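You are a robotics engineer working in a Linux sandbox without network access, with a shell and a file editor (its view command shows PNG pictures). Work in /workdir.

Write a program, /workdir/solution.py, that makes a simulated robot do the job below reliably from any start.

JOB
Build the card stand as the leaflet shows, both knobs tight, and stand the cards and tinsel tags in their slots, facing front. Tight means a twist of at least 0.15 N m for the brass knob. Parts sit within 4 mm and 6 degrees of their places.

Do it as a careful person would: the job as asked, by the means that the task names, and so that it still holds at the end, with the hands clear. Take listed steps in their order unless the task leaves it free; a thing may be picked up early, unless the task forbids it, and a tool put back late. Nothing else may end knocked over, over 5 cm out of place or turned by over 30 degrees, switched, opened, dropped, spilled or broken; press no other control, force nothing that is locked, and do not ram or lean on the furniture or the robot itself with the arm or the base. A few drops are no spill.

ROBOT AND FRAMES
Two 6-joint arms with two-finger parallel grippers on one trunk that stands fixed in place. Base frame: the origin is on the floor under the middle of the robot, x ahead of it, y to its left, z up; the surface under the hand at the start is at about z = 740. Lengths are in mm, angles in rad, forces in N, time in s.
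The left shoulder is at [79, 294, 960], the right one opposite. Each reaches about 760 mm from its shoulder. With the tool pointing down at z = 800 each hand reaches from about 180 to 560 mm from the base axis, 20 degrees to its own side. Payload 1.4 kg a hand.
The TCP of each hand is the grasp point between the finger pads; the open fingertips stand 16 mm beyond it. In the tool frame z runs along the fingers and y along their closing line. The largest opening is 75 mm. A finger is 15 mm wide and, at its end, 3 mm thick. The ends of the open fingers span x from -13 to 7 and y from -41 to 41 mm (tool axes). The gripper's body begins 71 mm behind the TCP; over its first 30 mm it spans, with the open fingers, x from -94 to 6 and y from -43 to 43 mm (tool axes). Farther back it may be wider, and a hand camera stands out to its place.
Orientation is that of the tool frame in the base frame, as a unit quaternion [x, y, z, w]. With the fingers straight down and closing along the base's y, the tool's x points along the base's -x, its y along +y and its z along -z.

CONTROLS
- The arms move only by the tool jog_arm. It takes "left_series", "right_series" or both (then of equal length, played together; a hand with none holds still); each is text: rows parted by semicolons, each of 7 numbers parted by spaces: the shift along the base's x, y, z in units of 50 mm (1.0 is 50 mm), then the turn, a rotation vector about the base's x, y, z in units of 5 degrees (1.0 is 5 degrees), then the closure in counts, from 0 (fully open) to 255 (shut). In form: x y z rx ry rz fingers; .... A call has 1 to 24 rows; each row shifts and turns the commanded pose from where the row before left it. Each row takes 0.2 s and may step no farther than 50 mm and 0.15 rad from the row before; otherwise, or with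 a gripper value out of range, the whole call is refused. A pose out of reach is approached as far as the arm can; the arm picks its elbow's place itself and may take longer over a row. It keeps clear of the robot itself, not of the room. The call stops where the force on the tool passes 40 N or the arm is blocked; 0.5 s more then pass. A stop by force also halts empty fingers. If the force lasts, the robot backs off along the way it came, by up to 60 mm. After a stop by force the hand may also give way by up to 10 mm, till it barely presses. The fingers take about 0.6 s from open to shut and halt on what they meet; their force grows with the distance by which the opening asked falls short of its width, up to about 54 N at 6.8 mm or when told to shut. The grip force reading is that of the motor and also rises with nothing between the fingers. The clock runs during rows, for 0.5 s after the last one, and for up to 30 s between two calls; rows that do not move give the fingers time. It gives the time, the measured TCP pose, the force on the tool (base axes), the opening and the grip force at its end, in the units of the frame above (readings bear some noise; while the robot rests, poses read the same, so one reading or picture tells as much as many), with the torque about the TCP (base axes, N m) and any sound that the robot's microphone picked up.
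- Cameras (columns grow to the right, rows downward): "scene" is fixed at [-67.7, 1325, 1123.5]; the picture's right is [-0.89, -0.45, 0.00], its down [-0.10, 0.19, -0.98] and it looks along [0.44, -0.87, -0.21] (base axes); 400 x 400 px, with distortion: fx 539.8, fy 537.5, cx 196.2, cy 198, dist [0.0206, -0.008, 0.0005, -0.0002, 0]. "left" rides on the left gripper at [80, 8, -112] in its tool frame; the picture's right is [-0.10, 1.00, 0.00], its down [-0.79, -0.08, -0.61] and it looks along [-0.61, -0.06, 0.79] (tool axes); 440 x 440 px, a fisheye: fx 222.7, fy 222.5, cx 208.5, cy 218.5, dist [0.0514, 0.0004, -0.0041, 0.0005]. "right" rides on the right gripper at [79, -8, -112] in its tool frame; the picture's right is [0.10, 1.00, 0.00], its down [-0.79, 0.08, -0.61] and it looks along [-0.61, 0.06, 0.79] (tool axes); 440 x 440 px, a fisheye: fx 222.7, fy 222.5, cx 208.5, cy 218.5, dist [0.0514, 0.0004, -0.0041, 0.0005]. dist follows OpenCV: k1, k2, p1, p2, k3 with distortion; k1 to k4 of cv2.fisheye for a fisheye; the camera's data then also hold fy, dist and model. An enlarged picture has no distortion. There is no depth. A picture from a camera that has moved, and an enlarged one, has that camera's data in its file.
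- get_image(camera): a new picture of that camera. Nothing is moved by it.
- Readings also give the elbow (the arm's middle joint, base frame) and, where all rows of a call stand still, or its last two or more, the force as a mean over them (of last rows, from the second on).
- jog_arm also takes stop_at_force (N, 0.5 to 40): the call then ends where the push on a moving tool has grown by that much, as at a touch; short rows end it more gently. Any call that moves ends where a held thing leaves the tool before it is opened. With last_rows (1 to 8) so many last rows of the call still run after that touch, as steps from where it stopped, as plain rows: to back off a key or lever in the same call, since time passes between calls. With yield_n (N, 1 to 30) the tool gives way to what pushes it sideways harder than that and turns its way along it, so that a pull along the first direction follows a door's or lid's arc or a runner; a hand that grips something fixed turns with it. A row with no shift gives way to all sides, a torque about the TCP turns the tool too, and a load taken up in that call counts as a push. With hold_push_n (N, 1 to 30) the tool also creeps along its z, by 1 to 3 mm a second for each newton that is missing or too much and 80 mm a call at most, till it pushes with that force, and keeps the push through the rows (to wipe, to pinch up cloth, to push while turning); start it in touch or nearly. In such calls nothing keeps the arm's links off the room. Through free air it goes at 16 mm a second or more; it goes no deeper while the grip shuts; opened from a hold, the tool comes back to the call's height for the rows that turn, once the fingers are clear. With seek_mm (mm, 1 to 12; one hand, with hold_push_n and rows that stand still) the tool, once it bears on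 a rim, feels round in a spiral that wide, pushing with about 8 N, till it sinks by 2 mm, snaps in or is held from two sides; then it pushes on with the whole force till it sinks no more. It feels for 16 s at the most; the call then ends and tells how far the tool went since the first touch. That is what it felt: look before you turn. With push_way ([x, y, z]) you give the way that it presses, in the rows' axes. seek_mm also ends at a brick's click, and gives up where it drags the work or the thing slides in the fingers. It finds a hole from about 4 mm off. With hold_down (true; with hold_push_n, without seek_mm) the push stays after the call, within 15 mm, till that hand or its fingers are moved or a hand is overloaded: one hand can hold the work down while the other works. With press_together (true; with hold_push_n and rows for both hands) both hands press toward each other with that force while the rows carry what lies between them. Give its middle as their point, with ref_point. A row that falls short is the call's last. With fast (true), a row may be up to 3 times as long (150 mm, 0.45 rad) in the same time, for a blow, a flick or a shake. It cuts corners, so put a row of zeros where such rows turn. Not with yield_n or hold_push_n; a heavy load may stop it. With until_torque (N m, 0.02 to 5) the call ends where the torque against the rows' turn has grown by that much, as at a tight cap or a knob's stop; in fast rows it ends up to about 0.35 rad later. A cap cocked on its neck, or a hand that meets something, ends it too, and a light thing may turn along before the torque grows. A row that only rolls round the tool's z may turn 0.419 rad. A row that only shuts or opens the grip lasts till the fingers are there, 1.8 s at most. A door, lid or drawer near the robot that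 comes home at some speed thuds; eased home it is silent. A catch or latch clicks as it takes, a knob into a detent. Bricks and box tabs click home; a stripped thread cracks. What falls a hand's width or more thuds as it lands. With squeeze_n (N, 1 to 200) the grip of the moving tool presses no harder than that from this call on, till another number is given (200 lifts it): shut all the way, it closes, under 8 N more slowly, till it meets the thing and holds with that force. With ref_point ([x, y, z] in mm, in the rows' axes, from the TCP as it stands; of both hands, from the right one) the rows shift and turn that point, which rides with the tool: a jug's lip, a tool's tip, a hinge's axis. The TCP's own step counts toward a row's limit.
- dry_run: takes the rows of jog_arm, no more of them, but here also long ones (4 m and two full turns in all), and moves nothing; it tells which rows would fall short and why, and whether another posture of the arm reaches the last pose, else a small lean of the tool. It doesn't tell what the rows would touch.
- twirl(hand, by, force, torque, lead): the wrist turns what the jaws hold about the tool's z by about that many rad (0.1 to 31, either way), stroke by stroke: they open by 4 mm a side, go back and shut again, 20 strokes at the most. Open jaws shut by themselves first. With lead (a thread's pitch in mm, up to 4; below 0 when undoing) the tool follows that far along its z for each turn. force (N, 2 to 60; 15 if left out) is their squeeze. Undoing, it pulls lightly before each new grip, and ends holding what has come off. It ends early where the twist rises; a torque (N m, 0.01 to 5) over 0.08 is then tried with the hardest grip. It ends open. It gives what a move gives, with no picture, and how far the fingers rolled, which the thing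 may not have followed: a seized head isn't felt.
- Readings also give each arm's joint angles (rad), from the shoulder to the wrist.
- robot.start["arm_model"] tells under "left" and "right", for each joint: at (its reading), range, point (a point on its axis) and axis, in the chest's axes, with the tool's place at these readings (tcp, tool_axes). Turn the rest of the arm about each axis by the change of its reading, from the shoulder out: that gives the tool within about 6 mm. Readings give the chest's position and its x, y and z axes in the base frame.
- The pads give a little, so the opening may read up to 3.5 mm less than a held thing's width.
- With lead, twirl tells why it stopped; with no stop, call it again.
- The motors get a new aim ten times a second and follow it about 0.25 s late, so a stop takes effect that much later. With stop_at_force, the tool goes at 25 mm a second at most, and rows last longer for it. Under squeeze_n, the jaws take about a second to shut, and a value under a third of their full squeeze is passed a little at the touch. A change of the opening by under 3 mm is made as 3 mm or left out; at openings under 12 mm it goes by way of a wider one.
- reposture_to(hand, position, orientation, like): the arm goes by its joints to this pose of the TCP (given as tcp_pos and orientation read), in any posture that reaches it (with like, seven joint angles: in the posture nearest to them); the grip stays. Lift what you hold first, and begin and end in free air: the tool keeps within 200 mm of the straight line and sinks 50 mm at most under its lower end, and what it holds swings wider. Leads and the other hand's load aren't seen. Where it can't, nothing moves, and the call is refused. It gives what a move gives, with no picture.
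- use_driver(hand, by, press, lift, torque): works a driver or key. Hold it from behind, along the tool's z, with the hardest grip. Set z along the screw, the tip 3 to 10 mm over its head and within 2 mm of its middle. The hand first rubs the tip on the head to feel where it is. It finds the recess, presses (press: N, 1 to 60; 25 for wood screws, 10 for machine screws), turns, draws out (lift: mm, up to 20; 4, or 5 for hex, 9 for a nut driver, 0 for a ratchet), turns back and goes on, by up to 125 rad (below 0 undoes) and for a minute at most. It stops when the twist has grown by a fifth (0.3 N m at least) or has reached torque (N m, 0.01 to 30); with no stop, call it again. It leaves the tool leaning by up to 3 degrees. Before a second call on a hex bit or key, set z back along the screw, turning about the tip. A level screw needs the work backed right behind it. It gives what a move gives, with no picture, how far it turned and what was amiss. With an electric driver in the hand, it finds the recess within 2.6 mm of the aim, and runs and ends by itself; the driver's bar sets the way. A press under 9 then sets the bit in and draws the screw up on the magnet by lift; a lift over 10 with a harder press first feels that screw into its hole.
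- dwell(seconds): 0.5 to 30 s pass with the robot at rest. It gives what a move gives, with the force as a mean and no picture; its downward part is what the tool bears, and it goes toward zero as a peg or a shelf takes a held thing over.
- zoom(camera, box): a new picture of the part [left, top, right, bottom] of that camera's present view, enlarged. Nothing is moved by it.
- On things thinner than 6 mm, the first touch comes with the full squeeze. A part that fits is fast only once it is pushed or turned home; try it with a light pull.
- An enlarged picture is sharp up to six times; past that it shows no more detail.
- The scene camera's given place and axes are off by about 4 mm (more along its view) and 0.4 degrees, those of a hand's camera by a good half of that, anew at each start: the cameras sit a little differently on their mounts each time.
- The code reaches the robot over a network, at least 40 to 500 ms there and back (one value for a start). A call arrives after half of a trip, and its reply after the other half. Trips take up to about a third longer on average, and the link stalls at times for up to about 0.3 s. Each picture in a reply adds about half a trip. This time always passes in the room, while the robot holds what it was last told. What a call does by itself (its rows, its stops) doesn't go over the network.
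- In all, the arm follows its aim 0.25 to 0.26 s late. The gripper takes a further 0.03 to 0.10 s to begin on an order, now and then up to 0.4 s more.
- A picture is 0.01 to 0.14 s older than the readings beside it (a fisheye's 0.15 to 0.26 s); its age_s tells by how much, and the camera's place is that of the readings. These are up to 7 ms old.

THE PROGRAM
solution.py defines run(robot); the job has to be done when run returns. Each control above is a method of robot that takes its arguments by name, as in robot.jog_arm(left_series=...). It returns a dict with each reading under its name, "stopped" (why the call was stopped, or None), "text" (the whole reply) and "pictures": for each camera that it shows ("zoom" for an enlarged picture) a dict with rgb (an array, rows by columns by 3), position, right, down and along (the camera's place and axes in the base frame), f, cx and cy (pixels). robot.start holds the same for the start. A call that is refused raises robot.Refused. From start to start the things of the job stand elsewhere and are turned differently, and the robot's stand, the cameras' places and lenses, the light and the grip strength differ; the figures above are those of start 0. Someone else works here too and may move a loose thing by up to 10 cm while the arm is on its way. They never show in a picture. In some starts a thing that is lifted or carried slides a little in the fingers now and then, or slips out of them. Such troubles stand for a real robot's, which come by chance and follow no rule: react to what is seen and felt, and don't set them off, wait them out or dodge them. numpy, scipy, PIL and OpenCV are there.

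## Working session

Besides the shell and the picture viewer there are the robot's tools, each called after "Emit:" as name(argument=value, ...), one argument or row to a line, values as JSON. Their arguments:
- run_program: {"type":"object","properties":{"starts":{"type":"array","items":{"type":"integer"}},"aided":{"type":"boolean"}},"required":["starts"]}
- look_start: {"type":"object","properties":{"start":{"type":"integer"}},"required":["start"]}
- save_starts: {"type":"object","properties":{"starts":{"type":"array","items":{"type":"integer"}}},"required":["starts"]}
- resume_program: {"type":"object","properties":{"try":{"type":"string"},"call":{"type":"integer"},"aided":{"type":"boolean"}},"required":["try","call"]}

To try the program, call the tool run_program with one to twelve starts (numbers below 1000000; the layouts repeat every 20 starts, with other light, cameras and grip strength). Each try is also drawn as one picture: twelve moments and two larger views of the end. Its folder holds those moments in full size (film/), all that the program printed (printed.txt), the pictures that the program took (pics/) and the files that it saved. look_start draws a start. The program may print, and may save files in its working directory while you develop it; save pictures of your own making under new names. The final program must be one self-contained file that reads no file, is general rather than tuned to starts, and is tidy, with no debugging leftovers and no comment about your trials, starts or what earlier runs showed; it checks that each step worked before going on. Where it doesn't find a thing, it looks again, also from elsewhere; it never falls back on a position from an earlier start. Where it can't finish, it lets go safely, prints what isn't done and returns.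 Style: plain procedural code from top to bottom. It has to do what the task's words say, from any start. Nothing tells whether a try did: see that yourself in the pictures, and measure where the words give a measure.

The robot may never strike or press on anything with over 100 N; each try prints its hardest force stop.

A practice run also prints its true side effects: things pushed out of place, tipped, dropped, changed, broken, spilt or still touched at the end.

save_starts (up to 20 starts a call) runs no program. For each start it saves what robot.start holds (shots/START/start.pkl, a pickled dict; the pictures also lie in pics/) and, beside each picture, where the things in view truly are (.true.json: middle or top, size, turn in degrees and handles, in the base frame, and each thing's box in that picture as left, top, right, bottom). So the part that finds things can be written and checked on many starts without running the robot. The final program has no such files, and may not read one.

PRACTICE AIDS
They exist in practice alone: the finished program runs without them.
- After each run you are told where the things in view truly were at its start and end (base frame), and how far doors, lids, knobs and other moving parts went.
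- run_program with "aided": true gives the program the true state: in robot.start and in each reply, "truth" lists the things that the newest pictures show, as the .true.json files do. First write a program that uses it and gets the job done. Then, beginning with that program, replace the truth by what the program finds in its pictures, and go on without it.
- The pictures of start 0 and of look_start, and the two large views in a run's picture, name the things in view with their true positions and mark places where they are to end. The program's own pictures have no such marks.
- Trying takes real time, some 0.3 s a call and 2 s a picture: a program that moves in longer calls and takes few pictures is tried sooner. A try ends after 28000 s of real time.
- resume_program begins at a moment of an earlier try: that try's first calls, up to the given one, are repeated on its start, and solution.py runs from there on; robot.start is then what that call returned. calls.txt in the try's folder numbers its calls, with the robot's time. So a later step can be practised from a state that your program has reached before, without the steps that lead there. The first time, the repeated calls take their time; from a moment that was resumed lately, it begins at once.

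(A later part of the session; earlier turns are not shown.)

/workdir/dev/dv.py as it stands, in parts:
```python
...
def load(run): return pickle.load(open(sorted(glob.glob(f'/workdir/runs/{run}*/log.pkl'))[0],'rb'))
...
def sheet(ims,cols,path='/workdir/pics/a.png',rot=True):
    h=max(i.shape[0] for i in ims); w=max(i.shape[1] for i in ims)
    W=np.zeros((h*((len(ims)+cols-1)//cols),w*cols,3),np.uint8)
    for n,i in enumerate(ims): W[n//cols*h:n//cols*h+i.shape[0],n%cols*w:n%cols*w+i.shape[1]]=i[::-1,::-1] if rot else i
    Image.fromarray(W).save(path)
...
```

Emit:
run_program(
  starts=[20,21,23,28,34,35,39,32],
  aided=true,
)

```text
start 20: the program ran to its end; ended at 15 s after 10 calls; force stops 0; side effects: none; picture: runs/011_start20/film.png
truly, at the start (base frame, mm): stand base middle [522.0, 12.0, 768.0], turned -99.0 degrees; stepped side middle [323.0, -377.0, 804.0], turned -93.0 degrees; stepped side middle [403.0, -382.0, 804.0], turned -93.0 degrees; red rail middle [466.0, 295.0, 770.0], turned -1.0 degrees; green rail middle [444.0, 491.0, 759.0], turned 40.0 degrees; blue rail middle [346.0, 83.0, 773.0], turned -101.0 degrees; post middle [298.0, 29.0, 753.0], turned 170.0 degrees; post middle [342.0, 28.0, 753.0], turned -176.0 degrees; top bar middle [467.0, 347.0, 767.0], turned -1.0 degrees; tinsel tag middle [350.0, -255.0, 795.0], turned -93.0 degrees; tinsel tag middle [393.0, -258.0, 795.0], turned -93.0 degrees; tinsel tag middle [479.0, -263.0, 795.0], turned -93.0 degrees; tinsel tag middle [565.0, -268.0, 795.0], turned -93.0 degrees; tinsel tag middle [307.0, -253.0, 795.0], turned -93.0 degrees; tinsel tag middle [436.0, -260.0, 795.0], turned -93.0 degrees; tinsel tag middle [522.0, -265.0, 795.0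], turned -93.0 degrees
truly, at the end (base frame, mm): stand base middle [522.0, 12.0, 768.0], turned -99.0 degrees; stepped side middle [323.0, -377.0, 804.0], turned -93.0 degrees; stepped side middle [403.0, -382.0, 804.0], turned -93.0 degrees; red rail middle [466.0, 295.0, 770.0], turned -1.0 degrees; green rail middle [444.0, 491.0, 759.0], turned 40.0 degrees; blue rail middle [346.0, 83.0, 773.0], turned -101.0 degrees; post middle [298.0, 29.0, 753.0], turned 170.0 degrees; post middle [342.0, 28.0, 753.0], turned -176.0 degrees; top bar middle [467.0, 347.0, 767.0], turned -1.0 degrees; tinsel tag middle [350.0, -255.0, 795.0], turned -93.0 degrees; tinsel tag middle [393.0, -258.0, 795.0], turned -93.0 degrees; tinsel tag middle [479.0, -263.0, 795.0], turned -93.0 degrees; tinsel tag middle [565.0, -268.0, 795.0], turned -93.0 degrees; tinsel tag middle [307.0, -253.0, 795.0], turned -93.0 degrees; tinsel tag middle [436.0, -260.0, 795.0], turned -93.0 degrees; tinsel tag middle [522.0, -265.0, 795.0], turned -93.0 degrees
31.0
15.9

start 21: the program ran to its end; ended at 13 s after 10 calls; force stops 0; side effects: none; picture: runs/011_start21/film.png
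truly, at the start (base frame, mm): stand base middle [553.0, -62.0, 768.0], turned -93.0 degrees; stepped side middle [394.0, -438.0, 804.0], turned -91.0 degrees; stepped side middle [474.0, -439.0, 804.0], turned -91.0 degrees; red rail middle [503.0, 249.0, 770.0], turned -1.0 degrees; green rail middle [546.0, 427.0, 753.0], turned -16.0 degrees; blue rail middle [538.0, 132.0, 751.0], turned -4.0 degrees; post middle [341.0, 10.0, 753.0], turned 89.0 degrees; post middle [385.0, 9.0, 753.0], turned 89.0 degrees; top bar middle [504.0, 301.0, 767.0], turned -1.0 degrees; tinsel tag middle [416.0, -315.0, 795.0], turned -91.0 degrees; tinsel tag middle [459.0, -316.0, 795.0], turned -91.0 degrees; tinsel tag middle [545.0, -318.0, 795.0], turned -91.0 degrees; tinsel tag middle [631.0, -319.0, 795.0], turned -91.0 degrees; tinsel tag middle [373.0, -315.0, 795.0], turned -91.0 degrees; tinsel tag middle [502.0, -317.0, 795.0], turned -91.0 degrees; tinsel tag middle [588.0, -318.0, 795.0], turned -91.0 degrees
truly, at the end (base frame, mm): stand base middle [553.0, -62.0, 768.0], turned -93.0 degrees; stepped side middle [394.0, -438.0, 804.0], turned -91.0 degrees; stepped side middle [474.0, -439.0, 804.0], turned -91.0 degrees; red rail middle [503.0, 249.0, 770.0], turned -1.0 degrees; green rail middle [546.0, 427.0, 753.0], turned -16.0 degrees; blue rail middle [538.0, 132.0, 751.0], turned -4.0 degrees; post middle [341.0, 10.0, 753.0], turned 89.0 degrees; post middle [385.0, 9.0, 753.0], turned 89.0 degrees; top bar middle [504.0, 301.0, 767.0], turned -1.0 degrees; tinsel tag middle [416.0, -315.0, 795.0], turned -91.0 degrees; tinsel tag middle [459.0, -316.0, 795.0], turned -91.0 degrees; tinsel tag middle [545.0, -318.0, 795.0], turned -91.0 degrees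; tinsel tag middle [631.0, -319.0, 795.0], turned -91.0 degrees; tinsel tag middle [373.0, -315.0, 795.0], turned -91.0 degrees; tinsel tag middle [502.0, -317.0, 795.0], turned -91.0 degrees; tinsel tag middle [588.0, -318.0, 795.0], turned -91.0 degrees
31.1
16.1

start 23: the program ran to its end; ended at 12 s after 10 calls; force stops 0; side effects: none; picture: runs/011_start23/film.png
truly, at the start (base frame, mm): stand base middle [578.0, 101.0, 768.0], turned -81.0 degrees; stepped side middle [393.0, -288.0, 804.0], turned -90.0 degrees; stepped side middle [473.0, -288.0, 804.0], turned -90.0 degrees; red rail middle [533.0, 398.0, 770.0], turned 2.0 degrees; green rail middle [529.0, 502.0, 770.0], turned 2.0 degrees; blue rail middle [570.0, 359.0, 770.0], turned 1.0 degrees; post middle [341.0, 134.0, 753.0], turned 88.0 degrees; post middle [385.0, 132.0, 753.0], turned 88.0 degrees; top bar middle [531.0, 450.0, 767.0], turned 2.0 degrees; tinsel tag middle [413.0, -165.0, 795.0], turned -90.0 degrees; tinsel tag middle [456.0, -165.0, 795.0], turned -90.0 degrees; tinsel tag middle [542.0, -165.0, 795.0], turned -90.0 degrees; tinsel tag middle [628.0, -165.0, 795.0], turned -90.0 degrees; tinsel tag middle [370.0, -165.0, 795.0], turned -90.0 degrees; tinsel tag middle [499.0, -165.0, 795.0], turned -90.0 degrees; tinsel tag middle [585.0, -165.0, 795.0], turned -90.0 degrees
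truly, at the end (base frame, mm): stand base middle [578.0, 101.0, 768.0], turned -81.0 degrees; stepped side middle [393.0, -288.0, 804.0], turned -90.0 degrees; stepped side middle [473.0, -288.0, 804.0], turned -90.0 degrees; red rail middle [533.0, 398.0, 770.0], turned 2.0 degrees; green rail middle [529.0, 502.0, 770.0], turned 2.0 degrees; blue rail middle [570.0, 359.0, 770.0], turned 1.0 degrees; post middle [341.0, 134.0, 753.0], turned 88.0 degrees; post middle [385.0, 132.0, 753.0], turned 88.0 degrees; top bar middle [531.0, 450.0, 767.0], turned 2.0 degrees; tinsel tag middle [413.0, -165.0, 795.0], turned -90.0 degrees; tinsel tag middle [456.0, -165.0, 795.0], turned -90.0 degrees; tinsel tag middle [542.0, -165.0, 795.0], turned -90.0 degrees; tinsel tag middle [628.0, -165.0, 795.0], turned -90.0 degrees; tinsel tag middle [370.0, -165.0, 795.0], turned -90.0 degrees; tinsel tag middle [499.0, -165.0, 795.0], turned -90.0 degrees; tinsel tag middle [585.0, -165.0, 795.0], turned -90.0 degrees
31.5
16.3

start 28: the program ran to its end; ended at 12 s after 10 calls; force stops 0; side effects: none; picture: runs/011_start28/film.png
truly, at the start (base frame, mm): stand base middle [506.0, 44.0, 768.0], turned -97.0 degrees; stepped side middle [354.0, -331.0, 804.0], turned -92.0 degrees; stepped side middle [434.0, -333.0, 804.0], turned -92.0 degrees; red rail middle [460.0, 349.0, 770.0], turned -5.0 degrees; green rail middle [504.0, 513.0, 751.0], turned 169.0 degrees; blue rail middle [455.0, 297.0, 770.0], turned -5.0 degrees; post middle [304.0, 104.0, 753.0], turned 85.0 degrees; post middle [347.0, 101.0, 753.0], turned 85.0 degrees; top bar middle [464.0, 400.0, 767.0], turned -5.0 degrees; tinsel tag middle [378.0, -208.0, 795.0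], turned -92.0 degrees; tinsel tag middle [421.0, -209.0, 795.0], turned -92.0 degrees; tinsel tag middle [506.0, -212.0, 795.0], turned -92.0 degrees; tinsel tag middle [592.0, -214.0, 795.0], turned -92.0 degrees; tinsel tag middle [335.0, -207.0, 795.0], turned -92.0 degrees; tinsel tag middle [464.0, -211.0, 795.0], turned -92.0 degrees; tinsel tag middle [549.0, -213.0, 795.0], turned -92.0 degrees
truly, at the end (base frame, mm): stand base middle [506.0, 44.0, 768.0], turned -97.0 degrees; stepped side middle [354.0, -331.0, 804.0], turned -92.0 degrees; stepped side middle [434.0, -333.0, 804.0], turned -92.0 degrees; red rail middle [460.0, 349.0, 770.0], turned -5.0 degrees; green rail middle [504.0, 513.0, 751.0], turned 169.0 degrees; blue rail middle [455.0, 297.0, 770.0], turned -5.0 degrees; post middle [304.0, 104.0, 753.0], turned 85.0 degrees; post middle [347.0, 101.0, 753.0], turned 85.0 degrees; top bar middle [464.0, 400.0, 767.0], turned -5.0 degrees; tinsel tag middle [378.0, -208.0, 795.0], turned -92.0 degrees; tinsel tag middle [421.0, -209.0, 795.0], turned -92.0 degrees; tinsel tag middle [506.0, -212.0, 795.0], turned -92.0 degrees; tinsel tag middle [592.0, -214.0, 795.0], turned -92.0 degrees; tinsel tag middle [335.0, -207.0, 795.0], turned -92.0 degrees; tinsel tag middle [464.0, -211.0, 795.0], turned -92.0 degrees; tinsel tag middle [549.0, -213.0, 795.0], turned -92.0 degrees
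30.4
16.4

start 34: the program ran to its end; ended at 12 s after 10 calls; force stops 0; side effects: none; picture: runs/011_start34/film.png
truly, at the start (base frame, mm): stand base middle [596.0, -41.0, 768.0], turned -93.0 degrees; stepped side middle [393.0, -436.0, 804.0], turned -89.0 degrees; stepped side middle [473.0, -435.0, 804.0], turned -89.0 degrees; red rail middle [539.0, 252.0, 770.0], turned 2.0 degrees; green rail middle [519.0, 386.0, 765.0], turned 21.0 degrees; blue rail middle [541.0, 200.0, 770.0], turned 2.0 degrees; post middle [375.0, 15.0, 753.0], turned 95.0 degrees; post middle [419.0, 19.0, 753.0], turned 95.0 degrees; top bar middle [537.0, 304.0, 767.0], turned 2.0 degrees; tinsel tag middle [412.0, -312.0, 795.0], turned -89.0 degrees; tinsel tag middle [455.0, -312.0, 795.0], turned -89.0 degrees; tinsel tag middle [541.0, -311.0, 795.0], turned -89.0 degrees; tinsel tag middle [626.0, -310.0, 795.0], turned -89.0 degrees; tinsel tag middle [369.0, -313.0, 795.0], turned -89.0 degrees; tinsel tag middle [498.0, -312.0, 795.0], turned -89.0 degrees; tinsel tag middle [584.0, -311.0, 795.0], turned -89.0 degrees
truly, at the end (base frame, mm): stand base middle [596.0, -41.0, 768.0], turned -93.0 degrees; stepped side middle [393.0, -436.0, 804.0], turned -89.0 degrees; stepped side middle [473.0, -435.0, 804.0], turned -89.0 degrees; red rail middle [539.0, 252.0, 770.0], turned 2.0 degrees; green rail middle [519.0, 386.0, 765.0], turned 21.0 degrees; blue rail middle [541.0, 200.0, 770.0], turned 2.0 degrees; post middle [375.0, 15.0, 753.0], turned 95.0 degrees; post middle [419.0, 19.0, 753.0], turned 95.0 degrees; top bar middle [537.0, 304.0, 767.0], turned 2.0 degrees; tinsel tag middle [412.0, -312.0, 795.0], turned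 -89.0 degrees; tinsel tag middle [455.0, -312.0, 795.0], turned -89.0 degrees; tinsel tag middle [541.0, -311.0, 795.0], turned -89.0 degrees; tinsel tag middle [626.0, -310.0, 795.0], turned -89.0 degrees; tinsel tag middle [369.0, -313.0, 795.0], turned -89.0 degrees; tinsel tag middle [498.0, -312.0, 795.0], turned -89.0 degrees; tinsel tag middle [584.0, -311.0, 795.0], turned -89.0 degrees
30.4
16.5

start 35: the program ran to its end; ended at 13 s after 10 calls; force stops 0; side effects: none; picture: runs/011_start35/film.png
truly, at the start (base frame, mm): stand base middle [546.0, 135.0, 768.0], turned -84.0 degrees; stepped side middle [350.0, -232.0, 804.0], turned -92.0 degrees; stepped side middle [430.0, -235.0, 804.0], turned -92.0 degrees; red rail middle [478.0, 449.0, 770.0], turned 0.0 degrees; green rail middle [523.0, 642.0, 753.0], turned 10.0 degrees; blue rail middle [478.0, 397.0, 770.0], turned 0.0 degrees; post middle [343.0, 216.0, 753.0], turned 85.0 degrees; post middle [387.0, 212.0, 753.0], turned 85.0 degrees; top bar middle [478.0, 501.0, 767.0], turned 0.0 degrees; tinsel tag middle [375.0, -110.0, 795.0], turned -92.0 degrees; tinsel tag middle [418.0, -112.0, 795.0], turned -92.0 degrees; tinsel tag middle [504.0, -115.0, 795.0], turned -92.0 degrees; tinsel tag middle [590.0, -118.0, 795.0], turned -92.0 degrees; tinsel tag middle [332.0, -108.0, 795.0], turned -92.0 degrees; tinsel tag middle [461.0, -113.0, 795.0], turned -92.0 degrees; tinsel tag middle [547.0, -117.0, 795.0], turned -92.0 degrees
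truly, at the end (base frame, mm): stand base middle [546.0, 135.0, 768.0], turned -84.0 degrees; stepped side middle [350.0, -232.0, 804.0], turned -92.0 degrees; stepped side middle [430.0, -235.0, 804.0], turned -92.0 degrees; red rail middle [478.0, 449.0, 770.0], turned 0.0 degrees; green rail middle [523.0, 642.0, 753.0], turned 10.0 degrees; blue rail middle [478.0, 397.0, 770.0], turned 0.0 degrees; post middle [343.0, 216.0, 753.0], turned 85.0 degrees; post middle [387.0, 212.0, 753.0], turned 85.0 degrees; top bar middle [478.0, 501.0, 767.0], turned 0.0 degrees; tinsel tag middle [375.0, -110.0, 795.0], turned -92.0 degrees; tinsel tag middle [418.0, -112.0, 795.0], turned -92.0 degrees; tinsel tag middle [504.0, -115.0, 795.0], turned -92.0 degrees; tinsel tag middle [590.0, -118.0, 795.0], turned -92.0 degrees; tinsel tag middle [332.0, -108.0, 795.0], turned -92.0 degrees; tinsel tag middle [461.0, -113.0, 795.0], turned -92.0 degrees; tinsel tag middle [547.0, -117.0, 795.0], turned -92.0 degrees
30.6
16.6

start 39: the program ran to its end; ended at 15 s after 10 calls; force stops 0; side effects: none; picture: runs/011_start39/film.png
truly, at the start (base frame, mm): stand base middle [407.0, -16.0, 768.0], turned -95.0 degrees; stepped side middle [261.0, -392.0, 804.0], turned -88.0 degrees; stepped side middle [341.0, -389.0, 804.0], turned -88.0 degrees; red rail middle [378.0, 289.0, 770.0], turned -9.0 degrees; green rail middle [404.0, 471.0, 764.0], turned -156.0 degrees; blue rail middle [370.0, 237.0, 770.0], turned -9.0 degrees; post middle [199.0, 35.0, 753.0], turned 87.0 degrees; post middle [243.0, 32.0, 753.0], turned 87.0 degrees; top bar middle [386.0, 340.0, 767.0], turned -9.0 degrees; tinsel tag middle [276.0, -268.0, 795.0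], turned -88.0 degrees; tinsel tag middle [319.0, -266.0, 795.0], turned -88.0 degrees; tinsel tag middle [405.0, -263.0, 795.0], turned -88.0 degrees; tinsel tag middle [491.0, -259.0, 795.0], turned -88.0 degrees; tinsel tag middle [233.0, -270.0, 795.0], turned -88.0 degrees; tinsel tag middle [362.0, -265.0, 795.0], turned -88.0 degrees; tinsel tag middle [448.0, -261.0, 795.0], turned -88.0 degrees
truly, at the end (base frame, mm): stand base middle [407.0, -16.0, 768.0], turned -95.0 degrees; stepped side middle [261.0, -392.0, 804.0], turned -88.0 degrees; stepped side middle [341.0, -389.0, 804.0], turned -88.0 degrees; red rail middle [378.0, 289.0, 770.0], turned -9.0 degrees; green rail middle [404.0, 471.0, 764.0], turned -156.0 degrees; blue rail middle [370.0, 237.0, 770.0], turned -9.0 degrees; post middle [199.0, 35.0, 753.0], turned 87.0 degrees; post middle [243.0, 32.0, 753.0], turned 87.0 degrees; top bar middle [386.0, 340.0, 767.0], turned -9.0 degrees; tinsel tag middle [276.0, -268.0, 795.0], turned -88.0 degrees; tinsel tag middle [319.0, -266.0, 795.0], turned -88.0 degrees; tinsel tag middle [405.0, -263.0, 795.0], turned -88.0 degrees; tinsel tag middle [491.0, -259.0, 795.0], turned -88.0 degrees; tinsel tag middle [233.0, -270.0, 795.0], turned -88.0 degrees; tinsel tag middle [362.0, -265.0, 795.0], turned -88.0 degrees; tinsel tag middle [448.0, -261.0, 795.0], turned -88.0 degrees
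31.0
15.8

start 32: the program ran to its end; ended at 15 s after 10 calls; force stops 0; side effects: none; picture: runs/011_start32/film.png
truly, at the start (base frame, mm): stand base middle [484.0, 24.0, 768.0], turned -87.0 degrees; stepped side middle [304.0, -377.0, 804.0], turned -92.0 degrees; stepped side middle [384.0, -380.0, 804.0], turned -92.0 degrees; red rail middle [428.0, 299.0, 770.0], turned 0.0 degrees; green rail middle [462.0, 474.0, 763.0], turned -147.0 degrees; blue rail middle [428.0, 247.0, 770.0], turned 0.0 degrees; post middle [287.0, 50.0, 753.0], turned 78.0 degrees; post middle [330.0, 41.0, 753.0], turned 78.0 degrees; top bar middle [428.0, 351.0, 767.0], turned 0.0 degrees; tinsel tag middle [328.0, -255.0, 795.0], turned -92.0 degrees; tinsel tag middle [371.0, -256.0, 795.0], turned -92.0 degrees; tinsel tag middle [457.0, -259.0, 795.0], turned -92.0 degrees; tinsel tag middle [543.0, -262.0, 795.0], turned -92.0 degrees; tinsel tag middle [285.0, -253.0, 795.0], turned -92.0 degrees; tinsel tag middle [414.0, -258.0, 795.0], turned -92.0 degrees; tinsel tag middle [500.0, -260.0, 795.0], turned -92.0 degrees
truly, at the end (base frame, mm): stand base middle [484.0, 24.0, 768.0], turned -87.0 degrees; stepped side middle [304.0, -377.0, 804.0], turned -92.0 degrees; stepped side middle [384.0, -380.0, 804.0], turned -92.0 degrees; red rail middle [428.0, 299.0, 770.0], turned 0.0 degrees; green rail middle [462.0, 474.0, 763.0], turned -147.0 degrees; blue rail middle [428.0, 247.0, 770.0], turned 0.0 degrees; post middle [287.0, 50.0, 753.0], turned 78.0 degrees; post middle [330.0, 41.0, 753.0], turned 78.0 degrees; top bar middle [428.0, 351.0, 767.0], turned 0.0 degrees; tinsel tag middle [328.0, -255.0, 795.0],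 turned -92.0 degrees; tinsel tag middle [371.0, -256.0, 795.0], turned -92.0 degrees; tinsel tag middle [457.0, -259.0, 795.0], turned -92.0 degrees; tinsel tag middle [543.0, -262.0, 795.0], turned -92.0 degrees; tinsel tag middle [285.0, -253.0, 795.0], turned -92.0 degrees; tinsel tag middle [414.0, -258.0, 795.0], turned -92.0 degrees; tinsel tag middle [500.0, -260.0, 795.0], turned -92.0 degrees
31.3
16.3
```

```bash
cd /workdir/dev; python3 -c "
exec(open('dv.py').read())
ims=[e[3]['rgb'] for r in ['011_start20','011_start35','011_start39'] for e in load(r)]
sheet(ims,4)
"
```

```text
(no output)
```

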